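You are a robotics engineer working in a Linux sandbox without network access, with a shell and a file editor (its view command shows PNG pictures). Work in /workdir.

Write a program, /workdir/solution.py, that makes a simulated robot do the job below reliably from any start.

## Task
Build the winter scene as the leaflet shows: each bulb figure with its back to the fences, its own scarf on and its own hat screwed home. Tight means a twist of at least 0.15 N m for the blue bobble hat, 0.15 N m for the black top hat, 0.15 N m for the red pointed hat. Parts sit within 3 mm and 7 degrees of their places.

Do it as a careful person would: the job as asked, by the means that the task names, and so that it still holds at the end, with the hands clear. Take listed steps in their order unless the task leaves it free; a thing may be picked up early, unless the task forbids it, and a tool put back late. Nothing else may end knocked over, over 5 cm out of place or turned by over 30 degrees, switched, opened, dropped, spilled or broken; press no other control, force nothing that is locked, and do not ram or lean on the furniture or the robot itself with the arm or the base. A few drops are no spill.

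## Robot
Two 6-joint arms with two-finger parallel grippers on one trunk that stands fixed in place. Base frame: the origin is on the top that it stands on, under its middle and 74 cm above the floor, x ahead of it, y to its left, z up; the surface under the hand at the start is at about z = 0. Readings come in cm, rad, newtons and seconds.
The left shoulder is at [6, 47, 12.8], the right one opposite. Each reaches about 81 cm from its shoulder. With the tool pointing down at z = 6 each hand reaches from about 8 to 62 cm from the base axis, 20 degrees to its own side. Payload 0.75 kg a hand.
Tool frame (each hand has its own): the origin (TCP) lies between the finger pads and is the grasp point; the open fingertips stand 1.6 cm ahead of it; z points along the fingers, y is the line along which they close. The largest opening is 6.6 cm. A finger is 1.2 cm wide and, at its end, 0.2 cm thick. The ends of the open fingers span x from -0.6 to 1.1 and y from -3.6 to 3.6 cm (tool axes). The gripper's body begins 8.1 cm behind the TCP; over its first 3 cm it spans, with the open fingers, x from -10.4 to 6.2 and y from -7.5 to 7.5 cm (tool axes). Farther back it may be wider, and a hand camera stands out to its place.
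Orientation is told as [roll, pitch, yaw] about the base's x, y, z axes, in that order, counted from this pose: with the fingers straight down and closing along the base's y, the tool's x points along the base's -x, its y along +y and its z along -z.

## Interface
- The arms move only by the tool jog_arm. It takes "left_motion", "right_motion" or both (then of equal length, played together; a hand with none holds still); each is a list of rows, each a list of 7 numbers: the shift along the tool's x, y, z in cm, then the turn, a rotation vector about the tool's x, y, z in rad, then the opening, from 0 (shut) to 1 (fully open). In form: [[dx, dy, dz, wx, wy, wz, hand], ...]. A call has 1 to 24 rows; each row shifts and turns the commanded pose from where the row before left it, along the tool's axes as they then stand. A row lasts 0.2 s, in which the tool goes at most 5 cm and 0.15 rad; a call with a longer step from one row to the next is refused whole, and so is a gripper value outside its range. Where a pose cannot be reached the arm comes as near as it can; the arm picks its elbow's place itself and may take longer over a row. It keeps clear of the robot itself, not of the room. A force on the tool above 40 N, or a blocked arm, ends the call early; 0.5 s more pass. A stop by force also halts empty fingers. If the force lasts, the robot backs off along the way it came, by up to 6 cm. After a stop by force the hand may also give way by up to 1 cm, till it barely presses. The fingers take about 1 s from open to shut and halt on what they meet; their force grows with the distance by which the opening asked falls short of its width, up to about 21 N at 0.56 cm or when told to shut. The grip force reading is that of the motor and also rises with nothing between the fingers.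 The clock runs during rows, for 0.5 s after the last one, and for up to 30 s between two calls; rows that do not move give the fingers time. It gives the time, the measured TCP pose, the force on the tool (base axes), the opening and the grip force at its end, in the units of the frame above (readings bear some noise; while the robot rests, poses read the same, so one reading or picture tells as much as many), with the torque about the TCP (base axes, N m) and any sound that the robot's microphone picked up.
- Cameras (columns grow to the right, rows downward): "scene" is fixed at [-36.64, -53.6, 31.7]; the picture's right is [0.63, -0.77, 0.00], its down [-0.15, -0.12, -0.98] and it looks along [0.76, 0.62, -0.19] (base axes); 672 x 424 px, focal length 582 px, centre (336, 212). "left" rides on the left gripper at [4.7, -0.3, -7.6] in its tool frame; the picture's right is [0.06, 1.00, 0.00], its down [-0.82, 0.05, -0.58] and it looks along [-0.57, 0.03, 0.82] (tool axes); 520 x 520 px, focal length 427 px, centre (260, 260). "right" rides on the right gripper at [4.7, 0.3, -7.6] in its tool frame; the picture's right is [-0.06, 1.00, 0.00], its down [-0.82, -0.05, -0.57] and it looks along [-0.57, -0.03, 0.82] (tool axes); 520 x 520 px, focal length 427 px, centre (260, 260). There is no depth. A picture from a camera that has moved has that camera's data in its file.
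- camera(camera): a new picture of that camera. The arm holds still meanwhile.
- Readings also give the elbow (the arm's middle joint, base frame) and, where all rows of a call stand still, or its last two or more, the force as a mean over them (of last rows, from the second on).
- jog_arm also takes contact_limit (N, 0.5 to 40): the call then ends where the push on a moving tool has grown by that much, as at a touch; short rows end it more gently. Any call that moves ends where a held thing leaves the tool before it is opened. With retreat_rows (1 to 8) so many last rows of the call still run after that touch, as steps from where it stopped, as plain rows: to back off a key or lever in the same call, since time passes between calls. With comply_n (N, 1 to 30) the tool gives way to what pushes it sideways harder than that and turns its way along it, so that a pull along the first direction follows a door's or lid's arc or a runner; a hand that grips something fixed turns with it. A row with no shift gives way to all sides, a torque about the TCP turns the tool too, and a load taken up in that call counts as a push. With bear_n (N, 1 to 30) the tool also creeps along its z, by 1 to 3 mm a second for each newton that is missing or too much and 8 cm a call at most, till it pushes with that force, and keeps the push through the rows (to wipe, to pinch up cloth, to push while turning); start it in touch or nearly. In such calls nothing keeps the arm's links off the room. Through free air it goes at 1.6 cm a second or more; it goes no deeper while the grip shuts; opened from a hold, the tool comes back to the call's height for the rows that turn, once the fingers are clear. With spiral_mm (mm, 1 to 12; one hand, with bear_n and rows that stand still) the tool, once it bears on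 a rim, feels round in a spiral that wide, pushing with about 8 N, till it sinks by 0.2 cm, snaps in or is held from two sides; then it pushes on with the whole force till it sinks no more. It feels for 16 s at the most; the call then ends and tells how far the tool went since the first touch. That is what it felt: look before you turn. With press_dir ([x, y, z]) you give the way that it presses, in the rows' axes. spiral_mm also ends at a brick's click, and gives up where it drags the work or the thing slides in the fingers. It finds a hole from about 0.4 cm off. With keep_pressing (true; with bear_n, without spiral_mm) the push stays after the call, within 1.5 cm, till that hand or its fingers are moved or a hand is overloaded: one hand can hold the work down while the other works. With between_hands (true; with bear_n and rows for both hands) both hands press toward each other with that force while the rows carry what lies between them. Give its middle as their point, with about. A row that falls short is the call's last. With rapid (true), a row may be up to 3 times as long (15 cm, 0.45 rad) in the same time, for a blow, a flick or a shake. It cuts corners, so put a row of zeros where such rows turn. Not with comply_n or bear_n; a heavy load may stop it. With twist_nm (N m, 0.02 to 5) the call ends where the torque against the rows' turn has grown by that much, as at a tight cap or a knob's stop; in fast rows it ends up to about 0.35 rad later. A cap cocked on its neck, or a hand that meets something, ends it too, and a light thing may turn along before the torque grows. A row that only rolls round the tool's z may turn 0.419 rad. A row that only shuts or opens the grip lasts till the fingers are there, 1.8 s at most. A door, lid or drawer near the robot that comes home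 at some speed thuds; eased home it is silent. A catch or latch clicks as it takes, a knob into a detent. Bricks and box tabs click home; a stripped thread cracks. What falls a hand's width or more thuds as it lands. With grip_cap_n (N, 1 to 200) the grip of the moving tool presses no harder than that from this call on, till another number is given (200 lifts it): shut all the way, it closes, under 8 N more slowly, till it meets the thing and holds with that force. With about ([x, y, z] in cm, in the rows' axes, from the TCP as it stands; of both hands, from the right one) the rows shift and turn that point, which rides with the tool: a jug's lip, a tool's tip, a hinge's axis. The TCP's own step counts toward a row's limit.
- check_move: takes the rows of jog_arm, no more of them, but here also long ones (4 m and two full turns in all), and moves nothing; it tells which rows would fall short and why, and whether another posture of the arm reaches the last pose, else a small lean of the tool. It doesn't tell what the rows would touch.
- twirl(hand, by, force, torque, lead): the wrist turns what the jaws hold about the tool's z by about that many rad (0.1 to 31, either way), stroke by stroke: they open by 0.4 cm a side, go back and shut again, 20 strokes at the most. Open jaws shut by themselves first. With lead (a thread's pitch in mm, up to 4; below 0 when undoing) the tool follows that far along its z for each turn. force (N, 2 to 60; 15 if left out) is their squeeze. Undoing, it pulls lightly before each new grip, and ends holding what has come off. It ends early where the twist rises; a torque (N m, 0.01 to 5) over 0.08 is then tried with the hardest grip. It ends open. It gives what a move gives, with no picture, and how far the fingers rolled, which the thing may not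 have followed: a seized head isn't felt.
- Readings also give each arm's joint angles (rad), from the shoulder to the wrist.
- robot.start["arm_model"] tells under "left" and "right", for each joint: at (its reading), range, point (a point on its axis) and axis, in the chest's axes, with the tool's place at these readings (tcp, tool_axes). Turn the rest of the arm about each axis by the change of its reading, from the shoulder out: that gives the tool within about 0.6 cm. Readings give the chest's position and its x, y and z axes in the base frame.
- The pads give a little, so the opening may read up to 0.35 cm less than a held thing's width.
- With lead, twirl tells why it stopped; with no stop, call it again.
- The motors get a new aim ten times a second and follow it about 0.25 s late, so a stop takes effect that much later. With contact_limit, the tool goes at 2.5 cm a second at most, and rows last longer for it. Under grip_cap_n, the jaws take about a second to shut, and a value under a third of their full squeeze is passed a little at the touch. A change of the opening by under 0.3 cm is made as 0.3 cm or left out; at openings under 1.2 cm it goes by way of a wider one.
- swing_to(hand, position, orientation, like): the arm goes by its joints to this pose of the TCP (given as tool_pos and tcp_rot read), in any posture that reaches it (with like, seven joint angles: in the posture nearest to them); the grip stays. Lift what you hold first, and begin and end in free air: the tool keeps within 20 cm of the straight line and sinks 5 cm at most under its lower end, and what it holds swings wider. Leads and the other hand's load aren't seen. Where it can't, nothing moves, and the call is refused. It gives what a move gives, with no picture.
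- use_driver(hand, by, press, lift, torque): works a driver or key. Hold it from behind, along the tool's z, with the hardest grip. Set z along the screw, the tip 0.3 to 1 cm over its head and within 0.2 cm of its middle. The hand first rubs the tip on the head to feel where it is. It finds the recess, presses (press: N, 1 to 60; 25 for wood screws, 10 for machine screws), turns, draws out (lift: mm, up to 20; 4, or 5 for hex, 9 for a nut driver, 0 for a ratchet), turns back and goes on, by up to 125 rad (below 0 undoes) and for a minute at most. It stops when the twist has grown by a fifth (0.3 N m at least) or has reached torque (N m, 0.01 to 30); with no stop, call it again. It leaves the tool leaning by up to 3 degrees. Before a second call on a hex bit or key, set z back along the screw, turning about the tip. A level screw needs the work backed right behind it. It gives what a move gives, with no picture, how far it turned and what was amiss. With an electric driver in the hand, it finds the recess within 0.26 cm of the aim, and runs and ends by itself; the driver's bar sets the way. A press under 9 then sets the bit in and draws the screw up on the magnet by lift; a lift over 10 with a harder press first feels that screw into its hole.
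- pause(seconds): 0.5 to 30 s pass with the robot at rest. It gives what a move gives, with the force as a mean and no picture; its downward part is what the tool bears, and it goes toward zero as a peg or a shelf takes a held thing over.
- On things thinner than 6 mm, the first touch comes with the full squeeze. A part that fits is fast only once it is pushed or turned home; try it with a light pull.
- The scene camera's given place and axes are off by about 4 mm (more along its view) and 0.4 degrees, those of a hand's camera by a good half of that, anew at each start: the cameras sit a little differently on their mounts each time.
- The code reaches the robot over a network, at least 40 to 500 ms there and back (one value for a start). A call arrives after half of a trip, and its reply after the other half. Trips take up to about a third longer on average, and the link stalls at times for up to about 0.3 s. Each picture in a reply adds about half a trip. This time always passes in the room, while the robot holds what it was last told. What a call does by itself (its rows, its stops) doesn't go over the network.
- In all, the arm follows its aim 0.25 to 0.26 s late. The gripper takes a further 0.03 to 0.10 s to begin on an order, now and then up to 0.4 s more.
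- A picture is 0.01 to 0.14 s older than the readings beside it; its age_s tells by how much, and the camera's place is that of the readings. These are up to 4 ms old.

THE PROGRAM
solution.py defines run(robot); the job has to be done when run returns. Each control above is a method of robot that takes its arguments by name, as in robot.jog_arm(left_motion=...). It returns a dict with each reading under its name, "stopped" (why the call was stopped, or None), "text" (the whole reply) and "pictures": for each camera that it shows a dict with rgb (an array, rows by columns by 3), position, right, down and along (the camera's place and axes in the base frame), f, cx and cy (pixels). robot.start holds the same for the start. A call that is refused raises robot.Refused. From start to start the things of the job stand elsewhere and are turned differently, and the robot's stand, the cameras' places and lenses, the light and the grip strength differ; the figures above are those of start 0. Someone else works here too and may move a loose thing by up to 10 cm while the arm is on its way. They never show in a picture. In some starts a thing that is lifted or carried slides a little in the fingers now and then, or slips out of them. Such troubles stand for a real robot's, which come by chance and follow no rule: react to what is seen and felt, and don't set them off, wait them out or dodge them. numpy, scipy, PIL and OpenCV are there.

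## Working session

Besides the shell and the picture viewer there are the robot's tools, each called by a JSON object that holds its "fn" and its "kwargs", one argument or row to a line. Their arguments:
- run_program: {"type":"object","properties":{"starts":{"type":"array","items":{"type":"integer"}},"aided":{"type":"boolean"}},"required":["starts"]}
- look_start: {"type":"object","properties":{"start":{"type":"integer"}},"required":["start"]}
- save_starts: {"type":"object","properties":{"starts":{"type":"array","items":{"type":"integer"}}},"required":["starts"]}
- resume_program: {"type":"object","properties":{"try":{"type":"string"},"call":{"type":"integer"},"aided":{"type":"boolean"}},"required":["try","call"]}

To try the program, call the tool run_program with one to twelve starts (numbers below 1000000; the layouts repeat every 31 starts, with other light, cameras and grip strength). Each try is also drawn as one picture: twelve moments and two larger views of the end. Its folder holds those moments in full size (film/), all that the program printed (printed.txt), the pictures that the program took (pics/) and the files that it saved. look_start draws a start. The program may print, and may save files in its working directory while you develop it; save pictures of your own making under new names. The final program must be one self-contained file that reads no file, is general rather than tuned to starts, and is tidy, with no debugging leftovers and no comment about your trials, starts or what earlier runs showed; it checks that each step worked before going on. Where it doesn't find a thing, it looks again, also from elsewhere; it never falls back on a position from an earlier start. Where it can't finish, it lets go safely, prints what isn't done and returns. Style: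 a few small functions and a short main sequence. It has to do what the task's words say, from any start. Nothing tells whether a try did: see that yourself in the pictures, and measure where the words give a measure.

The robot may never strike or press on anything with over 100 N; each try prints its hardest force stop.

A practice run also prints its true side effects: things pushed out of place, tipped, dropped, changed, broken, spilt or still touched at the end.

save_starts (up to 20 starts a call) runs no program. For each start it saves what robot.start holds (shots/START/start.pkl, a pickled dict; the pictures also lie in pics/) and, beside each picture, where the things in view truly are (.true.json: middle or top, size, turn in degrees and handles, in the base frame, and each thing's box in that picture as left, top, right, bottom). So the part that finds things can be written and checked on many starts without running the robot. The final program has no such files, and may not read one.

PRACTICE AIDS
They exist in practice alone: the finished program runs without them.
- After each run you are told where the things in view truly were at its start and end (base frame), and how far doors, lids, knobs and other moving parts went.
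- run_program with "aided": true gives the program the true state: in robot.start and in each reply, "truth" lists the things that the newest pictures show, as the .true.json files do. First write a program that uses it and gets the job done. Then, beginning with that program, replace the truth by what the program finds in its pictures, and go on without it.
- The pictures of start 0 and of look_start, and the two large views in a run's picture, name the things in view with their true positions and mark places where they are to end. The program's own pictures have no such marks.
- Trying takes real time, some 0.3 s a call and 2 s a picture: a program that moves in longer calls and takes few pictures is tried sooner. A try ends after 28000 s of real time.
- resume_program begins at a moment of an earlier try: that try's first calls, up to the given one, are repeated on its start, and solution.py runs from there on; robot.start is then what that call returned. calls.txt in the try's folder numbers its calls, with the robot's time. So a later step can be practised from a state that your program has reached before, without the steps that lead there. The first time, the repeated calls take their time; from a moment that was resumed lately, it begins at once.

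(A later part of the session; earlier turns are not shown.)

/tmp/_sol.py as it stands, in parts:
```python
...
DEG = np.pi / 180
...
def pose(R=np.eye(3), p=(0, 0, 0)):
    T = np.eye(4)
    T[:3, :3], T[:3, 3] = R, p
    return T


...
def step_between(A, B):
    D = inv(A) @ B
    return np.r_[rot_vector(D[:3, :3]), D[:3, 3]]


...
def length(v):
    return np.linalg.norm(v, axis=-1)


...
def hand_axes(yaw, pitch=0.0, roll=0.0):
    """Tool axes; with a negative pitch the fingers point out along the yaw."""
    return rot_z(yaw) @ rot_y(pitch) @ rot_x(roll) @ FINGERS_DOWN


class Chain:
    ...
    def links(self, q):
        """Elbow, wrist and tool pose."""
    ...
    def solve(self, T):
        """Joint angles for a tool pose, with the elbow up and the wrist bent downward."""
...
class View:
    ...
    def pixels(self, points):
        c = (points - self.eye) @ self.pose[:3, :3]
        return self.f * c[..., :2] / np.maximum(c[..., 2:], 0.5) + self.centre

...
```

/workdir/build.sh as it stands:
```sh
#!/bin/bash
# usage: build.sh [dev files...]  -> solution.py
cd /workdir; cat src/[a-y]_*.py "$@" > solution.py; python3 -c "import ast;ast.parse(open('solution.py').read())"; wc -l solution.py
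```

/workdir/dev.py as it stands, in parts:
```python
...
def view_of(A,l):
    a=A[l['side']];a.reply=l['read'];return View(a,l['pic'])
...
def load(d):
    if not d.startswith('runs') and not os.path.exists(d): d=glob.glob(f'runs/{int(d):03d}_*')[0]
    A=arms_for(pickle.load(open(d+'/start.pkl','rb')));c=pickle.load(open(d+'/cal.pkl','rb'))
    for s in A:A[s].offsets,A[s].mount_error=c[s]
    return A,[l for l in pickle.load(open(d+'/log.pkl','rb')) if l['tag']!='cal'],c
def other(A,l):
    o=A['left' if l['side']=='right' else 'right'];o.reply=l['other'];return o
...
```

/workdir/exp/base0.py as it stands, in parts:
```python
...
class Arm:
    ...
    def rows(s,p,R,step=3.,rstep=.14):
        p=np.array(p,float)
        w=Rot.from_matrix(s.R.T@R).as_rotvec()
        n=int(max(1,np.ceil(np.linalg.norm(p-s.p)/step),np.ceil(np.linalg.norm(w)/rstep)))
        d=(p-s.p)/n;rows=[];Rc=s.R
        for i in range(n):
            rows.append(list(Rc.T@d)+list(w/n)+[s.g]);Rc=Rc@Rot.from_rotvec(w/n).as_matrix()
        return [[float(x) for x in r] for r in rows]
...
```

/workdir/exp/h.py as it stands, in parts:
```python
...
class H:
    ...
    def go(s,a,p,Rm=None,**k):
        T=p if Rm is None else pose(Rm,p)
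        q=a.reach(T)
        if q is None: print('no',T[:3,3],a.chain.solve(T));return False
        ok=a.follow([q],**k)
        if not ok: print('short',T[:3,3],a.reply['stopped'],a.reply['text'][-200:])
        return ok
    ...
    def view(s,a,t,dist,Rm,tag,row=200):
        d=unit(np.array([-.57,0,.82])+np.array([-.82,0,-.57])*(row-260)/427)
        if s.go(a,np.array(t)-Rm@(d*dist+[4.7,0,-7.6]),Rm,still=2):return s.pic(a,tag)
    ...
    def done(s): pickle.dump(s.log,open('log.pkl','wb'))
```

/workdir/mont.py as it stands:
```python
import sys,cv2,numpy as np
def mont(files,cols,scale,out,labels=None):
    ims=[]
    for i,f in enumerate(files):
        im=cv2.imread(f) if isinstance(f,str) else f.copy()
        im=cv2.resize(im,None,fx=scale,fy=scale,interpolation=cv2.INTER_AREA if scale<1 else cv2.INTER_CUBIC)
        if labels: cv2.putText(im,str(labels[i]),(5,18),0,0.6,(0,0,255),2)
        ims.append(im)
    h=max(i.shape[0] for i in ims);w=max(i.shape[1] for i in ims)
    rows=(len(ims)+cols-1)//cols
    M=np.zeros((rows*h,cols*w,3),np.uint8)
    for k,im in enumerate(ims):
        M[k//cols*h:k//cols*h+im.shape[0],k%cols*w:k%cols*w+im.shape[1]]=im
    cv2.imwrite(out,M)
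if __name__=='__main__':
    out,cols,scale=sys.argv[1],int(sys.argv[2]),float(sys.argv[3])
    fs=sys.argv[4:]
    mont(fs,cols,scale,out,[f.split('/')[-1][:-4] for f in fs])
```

View /workdir/v/a.png

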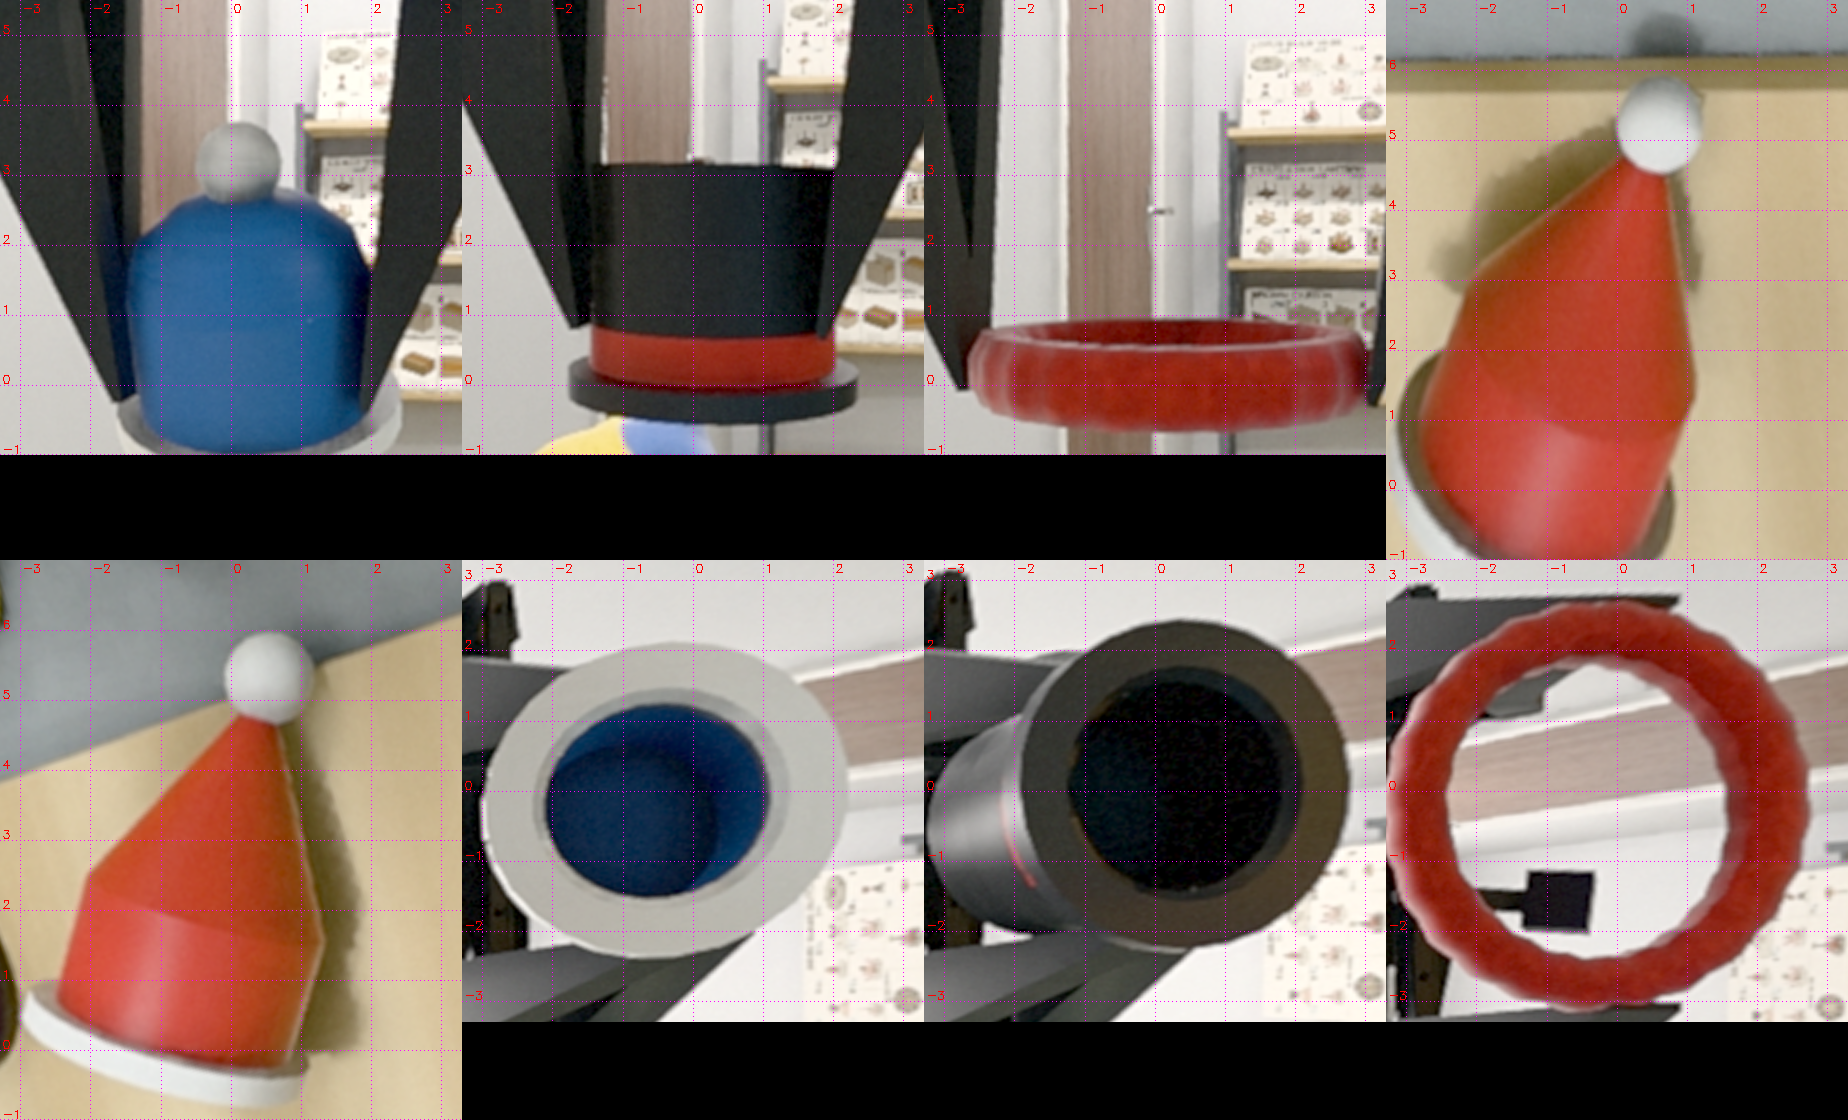

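View /workdir/v/b.png

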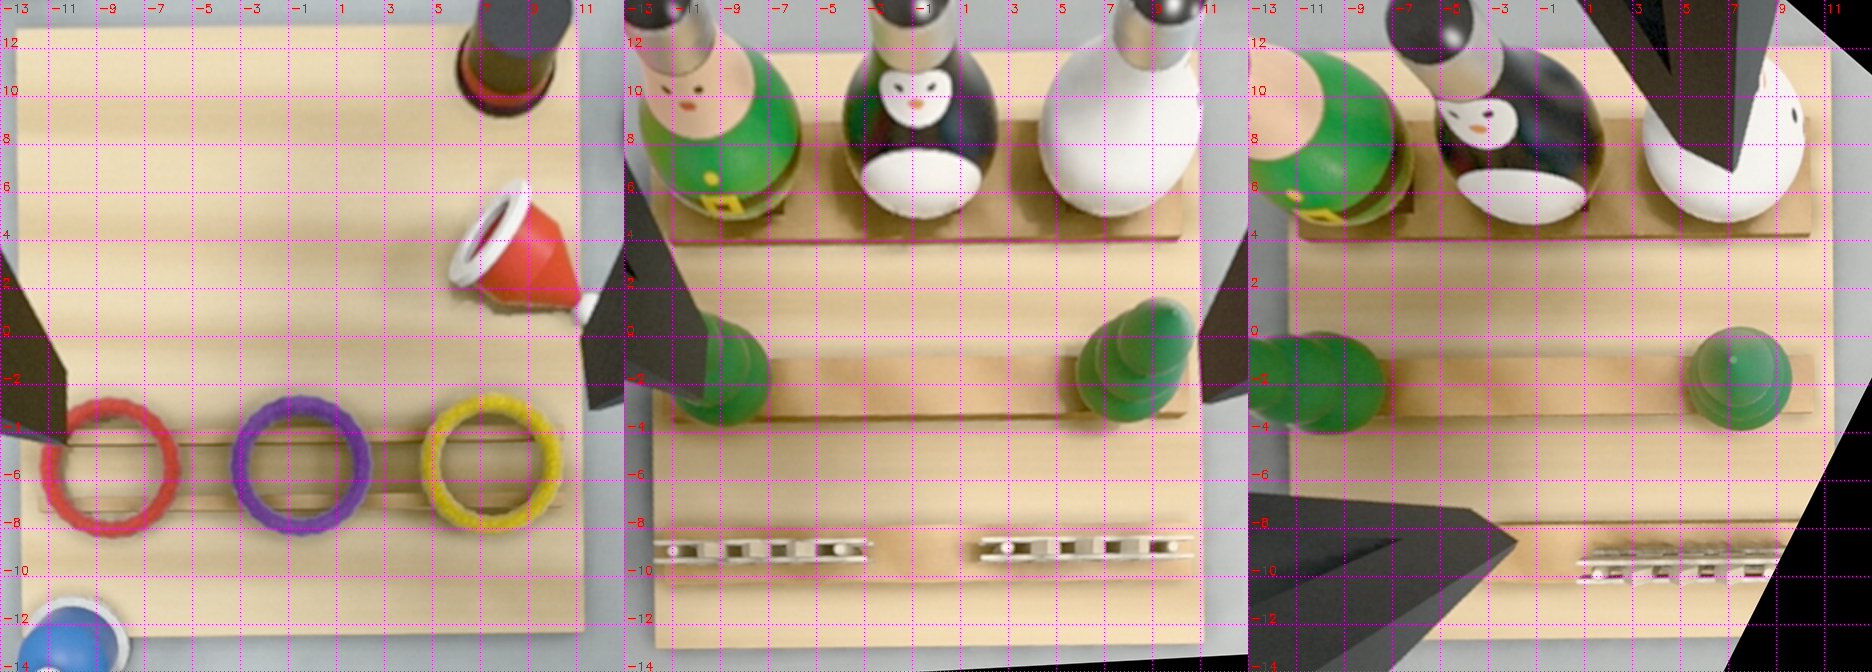

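```bash
cd /workdir && cat > exp/t3.py <<'E'
import re
def run(robot):
    h=H(robot);L,R=h.L,h.R
    def chk(a,poses):
        here=a.aim;rows=[]
        for T in poses:
            s=step_between(here,T);rows.append([*map(float,s[3:]),*map(float,s[:3]),1.]);here=T
        return robot.check_move(**{a.side+'_motion':rows})
    h.go(R,[32,-15,25],hand_axes(0))
    data=[];first=True
    for z in(3,14,28):
      for yaw,pitch in((0,0),(90,0),(150,0),(-90,0),(0,30),(0,-30),(70,-40)):
        for az in(0,-40):
            d=np.array([np.cos(az*DEG),np.sin(az*DEG),0])
            P=[pose(hand_axes(yaw*DEG,pitch*DEG),d*r+[0,0,z]) for r in np.arange(32,8,-1)]
            r=chk(R,P)
            if first:print(r['text'],{k:v for k,v in r.items() if k!='text'}.keys());first=False
            data.append((P,r['text']))
            print(z,yaw,pitch,az,r['text'][:170].replace('\n',' '))
    h.go(L,[34,10,12],hand_axes(0))
    for yaw,pitch in((0,0),(90,0),(90,-45),(-90,0)):
        h.go(R,[34,-20,14],hand_axes(yaw*DEG,pitch*DEG))
        P=[pose(hand_axes(yaw*DEG,pitch*DEG),[34,y,14]) for y in np.arange(-15,9,1)]
        print('other',yaw,pitch,chk(R,P)['text'][:200].replace('\n',' '))
    h.go(R,[34,-25,28],hand_axes(0));h.go(L,[34,25,25],hand_axes(0))
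    h.view(R,[0,0,20],35,hand_axes(150*DEG,-45*DEG),'trunk')
    h.view(R,[15,45,25],55,hand_axes(110*DEG,-60*DEG),'arm')
    h.view(L,[0,0,20],35,hand_axes(-140*DEG,-45*DEG),'trunk')
    pickle.dump(data,open('chk.pkl','wb'))
    h.done()
E
./build.sh exp/h.py exp/t3.py
```

```text
728 solution.py
```

{"fn": "run_program", "kwargs": {
  "starts": [13],
  "aided": true
}}

```text
start 13: the program ran to its end; ended at 49 s after 63 calls; force stops 0; side effects: none; picture: runs/013_start13/film.png
truly, at the start (base frame, cm): pale blue plaque middle [32.7, 6.9, 0.9], turned 0.0 degrees; penguin bulb middle [44.0, 37.5, 6.6], turned -90.0 degrees; yellow scarf ring middle [31.1, -29.7, 2.0], turned 86.0 degrees; snowman bulb middle [44.0, 30.0, 6.6], turned 0.0 degrees; red scarf ring middle [32.2, -14.2, 2.0], turned 86.0 degrees; elf bulb middle [44.0, 45.0, 6.6], turned -90.0 degrees; purple scarf ring middle [31.6, -21.9, 2.0], turned 86.0 degrees; wooden fir tree middle [35.0, 45.5, 5.7], turned 90.0 degrees; craft stick fence middle [28.0, 43.5, 4.0], turned -90.0 degrees; wooden fir tree middle [35.0, 29.5, 5.7], turned 90.0 degrees; craft stick fence middle [28.0, 31.5, 4.0], turned -90.0 degrees; blue bobble hat middle [24.4, -11.9, 2.9], turned 71.0 degrees; black top hat middle [48.0, -31.9, 2.5], turned 65.0 degrees; red pointed hat middle [38.6, -32.4, 2.2], turned -29.0 degrees; hat board middle [37.6, -22.4, 0.8], turned -94.0 degrees; figure board middle [37.0, 37.5, 1.2], turned -90.0 degrees
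truly, at the end (base frame, cm): pale blue plaque middle [32.7, 6.9, 0.9], turned 0.0 degrees; penguin bulb middle [44.0, 37.5, 6.6], turned -90.0 degrees; yellow scarf ring middle [31.1, -29.7, 2.0], turned 86.0 degrees; snowman bulb middle [44.0, 30.0, 6.6], turned 0.0 degrees; red scarf ring middle [32.2, -14.2, 2.0], turned 86.0 degrees; elf bulb middle [44.0, 45.0, 6.6], turned -90.0 degrees; purple scarf ring middle [31.6, -21.9, 2.0], turned 86.0 degrees; wooden fir tree middle [35.0, 45.5, 5.7], turned 90.0 degrees; craft stick fence middle [28.0, 43.5, 4.0], turned -90.0 degrees; wooden fir tree middle [35.0, 29.5, 5.7], turned 90.0 degrees; craft stick fence middle [28.0, 31.5, 4.0], turned -90.0 degrees; blue bobble hat middle [24.4, -11.9, 2.9], turned 71.0 degrees; black top hat middle [48.0, -31.9, 2.5], turned 65.0 degrees; red pointed hat middle [38.6, -32.4, 2.2], turned -29.0 degrees; hat board middle [37.6, -22.4, 0.8], turned -94.0 degrees; winter scene leaflet middle [63.0, 7.5, 13.3], turned -90.0 degrees
```

```bash
cd /workdir && cut -c1-200 runs/013_start13/out.txt | head -75
```

```text
right hand would fall short: row 17, 18, 19, 20, 21, 22, 23, 24 (row 17: the arm would meet the robot's body; short by 1.0 cm and 0.0 rad; no clear posture reaches the last pose from here; it does wit
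3 0 0 0 right hand would fall short: row 17, 18, 19, 20, 21, 22, 23, 24 (row 17: the arm would meet the robot's body; short by 1.0 cm and 0.0 rad; no clear posture reaches the la
3 0 0 -40 right hand would fall short: row 15, 16, 17, 18, 19, 20, 21, 22, 23, 24 (row 15: the arm would meet the robot's body; short by 0.7 cm and 0.0 rad; no clear posture reache
3 90 0 0 right hand would fall short: row 17, 18, 19, 20, 21, 22, 23, 24 (row 17: the arm would meet the robot's body; short by 1.0 cm and 0.0 rad; no clear posture reaches the la
3 90 0 -40 right hand would fall short: row 15, 16, 17, 18, 19, 20, 21, 22, 23, 24 (row 15: the arm would meet the robot's body; short by 0.7 cm and 0.0 rad; no clear posture reache
3 150 0 0 right hand would fall short: row 17, 18, 19, 20, 21, 22, 23, 24 (row 17: the arm would meet the robot's body; short by 1.1 cm and 0.0 rad; no clear posture reaches the la
3 150 0 -40 right hand would fall short: row 15, 16, 17, 18, 19, 20, 21, 22, 23, 24 (row 15: the arm would meet the robot's body; short by 0.6 cm and 0.0 rad; no clear posture reache
3 -90 0 0 right hand would fall short: row 17, 18, 19, 20, 21, 22, 23, 24 (row 17: the arm would meet the robot's body; short by 1.1 cm and 0.0 rad; no clear posture reaches the la
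3 -90 0 -40 right hand would fall short: row 15, 16, 17, 18, 19, 20, 21, 22, 23, 24 (row 15: the arm would meet the robot's body; short by 0.6 cm and 0.0 rad; no clear posture reache
3 0 30 0 every row is in reach
3 0 30 -40 every row is in reach
3 0 -30 0 right hand would fall short: row 7, 8, 9, 10, 11, 12, 13, 14, 15, 16, 17, 18, 19, 20, 21, 22, 23, 24 (row 7: the arm would meet the robot's body; short by 1.0 cm and 0.0 
3 0 -30 -40 right hand would fall short: row 4, 5, 6, 7, 8, 9, 10, 11, 12, 13, 14, 15, 16, 17, 18, 19, 20, 21, 22, 23, 24 (row 4: the arm would meet the robot's body; short by 0.5 cm
3 70 -40 0 right hand would fall short: row 15, 16, 17, 18, 19, 20, 21, 22, 23, 24 (row 15: the arm would meet the robot's body; short by 0.7 cm and 0.0 rad; no clear posture reache
3 70 -40 -40 right hand would fall short: row 11, 12, 13, 14, 15, 16, 17, 18, 19, 20, 21, 22, 23, 24 (row 11: joint 4, 6 at its end (1 is at the shoulder); short by 1.0 cm and 0.017 r
14 0 0 0 right hand would fall short: row 17, 18, 19, 20, 21, 22, 23, 24 (row 17: the arm would meet the robot's body; short by 1.1 cm and 0.0 rad; no clear posture reaches the la
14 0 0 -40 right hand would fall short: row 15, 16, 17, 18, 19, 20, 21, 22, 23, 24 (row 15: the arm would meet the robot's body; short by 0.9 cm and 0.0 rad; no clear posture reache
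14 90 0 0 right hand would fall short: row 17, 18, 19, 20, 21, 22, 23, 24 (row 17: the arm would meet the robot's body; short by 1.1 cm and 0.0 rad; no clear posture reaches the la
14 90 0 -40 right hand would fall short: row 15, 16, 17, 18, 19, 20, 21, 22, 23, 24 (row 15: the arm would meet the robot's body; short by 0.8 cm and 0.0 rad; no clear posture reache
14 150 0 0 right hand would fall short: row 17, 18, 19, 20, 21, 22, 23, 24 (row 17: the arm would meet the robot's body; short by 1.2 cm and 0.0 rad; no clear posture reaches the la
14 150 0 -40 right hand would fall short: row 15, 16, 17, 18, 19, 20, 21, 22, 23, 24 (row 15: the arm would meet the robot's body; short by 0.8 cm and 0.0 rad; no clear posture reache
14 -90 0 0 right hand would fall short: row 17, 18, 19, 20, 21, 22, 23, 24 (row 17: the arm would meet the robot's body; short by 1.2 cm and 0.0 rad; no clear posture reaches the la
14 -90 0 -40 right hand would fall short: row 15, 16, 17, 18, 19, 20, 21, 22, 23, 24 (row 15: the arm would meet the robot's body; short by 0.7 cm and 0.0 rad; no clear posture reache
14 0 30 0 right hand would fall short: row 1, 2, 3 (row 1: the arm is stretched; short by 2.6 cm and 0.07 rad; another posture of the arm reaches the last pose)
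14 0 30 -40 every row is in reach
14 0 -30 0 right hand would fall short: row 7, 8, 9, 10, 11, 12, 13, 14, 15, 16, 17, 18, 19, 20, 21, 22, 23, 24 (row 7: the arm would meet the robot's body; short by 1.1 cm and 0.0 
14 0 -30 -40 right hand would fall short: row 4, 5, 6, 7, 8, 9, 10, 11, 12, 13, 14, 15, 16, 17, 18, 19, 20, 21, 22, 23, 24 (row 4: the arm would meet the robot's body; short by 0.7 cm
14 70 -40 0 right hand would fall short: row 15, 16, 17, 18, 19, 20, 21, 22, 23, 24 (row 15: the arm would meet the robot's body; short by 0.8 cm and 0.0 rad; no clear posture reache
14 70 -40 -40 right hand would fall short: row 13, 14, 15, 16, 17, 18, 19, 20, 21, 22, 23, 24 (row 13: the arm would meet the robot's body; short by 0.4 cm and 0.0 rad; no clear postur
28 0 0 0 right hand would fall short: row 1, 2, 3, 4, 5, 6, 7, 8, 9, 10, 11, 12, 16, 17, 18, 19, 20, 21, 22, 23, 24 (row 1: joint 5 at its end (1 is at the shoulder); short by 4.8
28 0 0 -40 right hand would fall short: row 15, 16, 17, 18, 19, 20, 21, 22, 23, 24 (row 15: the arm would meet the robot's body; short by 1.0 cm and 0.0 rad; no clear posture reache
28 90 0 0 right hand would fall short: row 1, 2, 3, 4, 5, 6, 7, 8, 9, 10, 11, 17, 18, 19, 20, 21, 22, 23, 24 (row 1: joint 5 at its end (1 is at the shoulder); short by 4.7 cm and 
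28 90 0 -40 right hand would fall short: row 15, 16, 17, 18, 19, 20, 21, 22, 23, 24 (row 15: the arm would meet the robot's body; short by 0.9 cm and 0.0 rad; no clear posture reache
28 150 0 0 right hand would fall short: row 1, 2, 3, 4, 5, 6, 7, 8, 9, 10, 11, 16, 17, 18, 19, 20, 21, 22, 23, 24 (row 1: joint 5 at its end (1 is at the shoulder); short by 4.5 cm 
28 150 0 -40 right hand would fall short: row 15, 16, 17, 18, 19, 20, 21, 22, 23, 24 (row 15: the arm would meet the robot's body; short by 0.9 cm and 0.0 rad; no clear posture reache
28 -90 0 0 right hand would fall short: row 1, 2, 3, 4, 5, 6, 7, 8, 9, 10, 11, 16, 17, 18, 19, 20, 21, 22, 23, 24 (row 1: joint 5 at its end (1 is at the shoulder); short by 4.8 cm 
28 -90 0 -40 right hand would fall short: row 15, 16, 17, 18, 19, 20, 21, 22, 23, 24 (row 15: the arm would meet the robot's body; short by 0.8 cm and 0.0 rad; no clear posture reache
28 0 30 0 right hand would fall short: row 1, 2, 3, 4, 5, 6, 7, 8, 9, 10, 11, 12, 13, 14, 15, 16 (row 1: joint 5 at its end (1 is at the shoulder); short by 8.2 cm and 0.279 rad; a
28 0 30 -40 every row is in reach
28 0 -30 0 right hand would fall short: row 7, 8, 9, 10, 11, 12, 13, 14, 15, 16, 17, 18, 19, 20, 21, 22, 23, 24 (row 7: the arm would meet the robot's body; short by 1.2 cm and 0.0 
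28 0 -30 -40 right hand would fall short: row 4, 5, 6, 7, 8, 9, 10, 11, 12, 13, 14, 15, 16, 17, 18, 19, 20, 21, 22, 23, 24 (row 4: the arm would meet the robot's body; short by 0.8 cm
28 70 -40 0 right hand would fall short: row 15, 16, 17, 18, 19, 20, 21, 22, 23, 24 (row 15: the arm would meet the robot's body; short by 0.9 cm and 0.0 rad; no clear posture reache
28 70 -40 -40 right hand would fall short: row 13, 14, 15, 16, 17, 18, 19, 20, 21, 22, 23, 24 (row 13: the arm would meet the robot's body; short by 0.5 cm and 0.0 rad; no clear postur
other 0 0 right hand would fall short: row 18, 19, 20, 21, 22, 23, 24 (row 18: the arm would meet the other arm; short by 0.4 cm and 0.0 rad; no clear posture reaches the last pose from here)
other 90 0 right hand would fall short: row 11, 12, 13, 14, 15, 16, 17, 18, 19, 20, 21, 22, 23, 24 (row 11: the arm would meet the other arm; short by 1.3 cm and 0.0 rad; no clear posture reaches the 
other 90 -45 right hand would fall short: row 22, 23, 24 (row 22: the arm would meet the other arm; short by 1.2 cm and 0.0 rad; no clear posture reaches the last pose from here; it does with the tool
other -90 0 right hand would fall short: row 19, 20, 21, 22, 23, 24 (row 19: the arm is stretched; short by 1.3 cm and 0.0 rad; no clear posture reaches the last pose from here)
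```

```bash
cd /workdir && cat > exp/o5.py <<'E'
from dev import *
import re
A,log,c=load('13')
R=A['right']
for P,t in pickle.load(open('runs/013_start13/chk.pkl','rb')):
    m=re.search(r"row (\d+): the arm would meet the robot's body; short by ([\d.]+)",t)
    if not m:continue
    k=int(m[1])-1;T=P[k].copy();T[:2,3]*=1+float(m[2])/length(T[:2,3])
    e,w,_=R.chain.links(R.chain.solve(T));S=e+(w-e)*np.linspace(0,1,31)[:,None];d=length(S[:,:2])
    print(T[:3,3],w,round(d.min(),1),d.argmin(),end=' | ')
    print()
ims=[]
for l in log:
    v=view_of(A,l);im=np.clip((v.rgb[:,:,::-1]/255.)**.7*255,0,255).astype(np.uint8).copy()
    o=other(A,l);e,w,T=o.chain.links(o.q)
    def seg(a,b,r):
        for p in a+(b-a)*np.linspace(0,1,6)[:,None]:
            z=(p-v.eye)@v.pose[:3,2]
            if z>3:cv2.circle(im,tuple(v.pixels(p).astype(int)),int(r*v.f/z),(0,255,0),1)
    seg(o.chain.shoulder,e,4);seg(e,w,3.5);seg(np.zeros(3),np.array([0,0,40.]),5)
    ims.append(im[::-1,::-1])
mont(ims,3,1,'v/a.png')
E
python3 exp/o5.py
```

```text
[17.  0.  3.] [17.    0.   22.97] 16.6 26 | 
[ 14.33 -12.02   3.  ] [ 14.33 -12.02  22.97] 18.7 30 | 
[17.  0.  3.] [17.    0.   22.97] 16.6 26 | 
[ 14.33 -12.02   3.  ] [ 14.33 -12.02  22.97] 18.7 30 | 
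[17.1  0.   3. ] [17.1   0.   22.97] 16.6 26 | 
[ 14.25 -11.96   3.  ] [ 14.25 -11.96  22.97] 18.6 30 | 
[17.1  0.   3. ] [17.1   0.   22.97] 16.6 26 | 
[ 14.25 -11.96   3.  ] [ 14.25 -11.96  22.97] 18.6 30 | 
[27.  0.  3.] [17.01  0.   20.3 ] 16.6 26 | 
[ 22.6  -18.96   3.  ] [ 12.61 -18.96  20.3 ] 22.8 30 | 
[18.7  0.   3. ] [ 14.31 -12.07  18.3 ] 18.7 30 | 
[17.1  0.  14. ] [17.1  -0.   33.97] 16.6 26 | 
[ 14.48 -12.15  14.  ] [ 14.48 -12.15  33.97] 18.9 30 | 
[17.1  0.  14. ] [17.1  -0.   33.97] 16.6 26 | 
[ 14.4  -12.08  14.  ] [ 14.4  -12.08  33.97] 18.8 30 | 
[17.2  0.  14. ] [17.2   0.   33.97] 16.7 26 | 
[ 14.4  -12.08  14.  ] [ 14.4  -12.08  33.97] 18.8 30 | 
[17.2  0.  14. ] [17.2   0.   33.97] 16.7 26 | 
[ 14.33 -12.02  14.  ] [ 14.33 -12.02  33.97] 18.7 30 | 
[27.1  0.  14. ] [17.11  0.   31.3 ] 16.7 26 | 
[ 22.75 -19.09  14.  ] [ 12.76 -19.09  31.3 ] 23.0 30 | 
[18.8  0.  14. ] [ 14.41 -12.07  29.3 ] 18.8 30 | 
[ 15.63 -13.11  14.  ] [ 11.24 -25.18  29.3 ] 27.6 30 | 
[ 14.55 -12.21  28.  ] [ 14.55 -12.21  47.97] 19.0 30 | 
[ 14.48 -12.15  28.  ] [ 14.48 -12.15  47.97] 18.9 30 | 
[ 14.48 -12.15  28.  ] [ 14.48 -12.15  47.97] 18.9 30 | 
[ 14.4  -12.08  28.  ] [ 14.4  -12.08  47.97] 18.8 30 | 
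[27.2  0.  28. ] [17.21  0.   45.3 ] 16.7 26 | 
[ 22.83 -19.16  28.  ] [ 12.84 -19.16  45.3 ] 23.1 30 | 
[18.9  0.  28. ] [ 14.51 -12.07  43.3 ] 18.9 30 | 
[ 15.7  -13.18  28.  ] [ 11.31 -25.24  43.3 ] 27.7 30 | 
```

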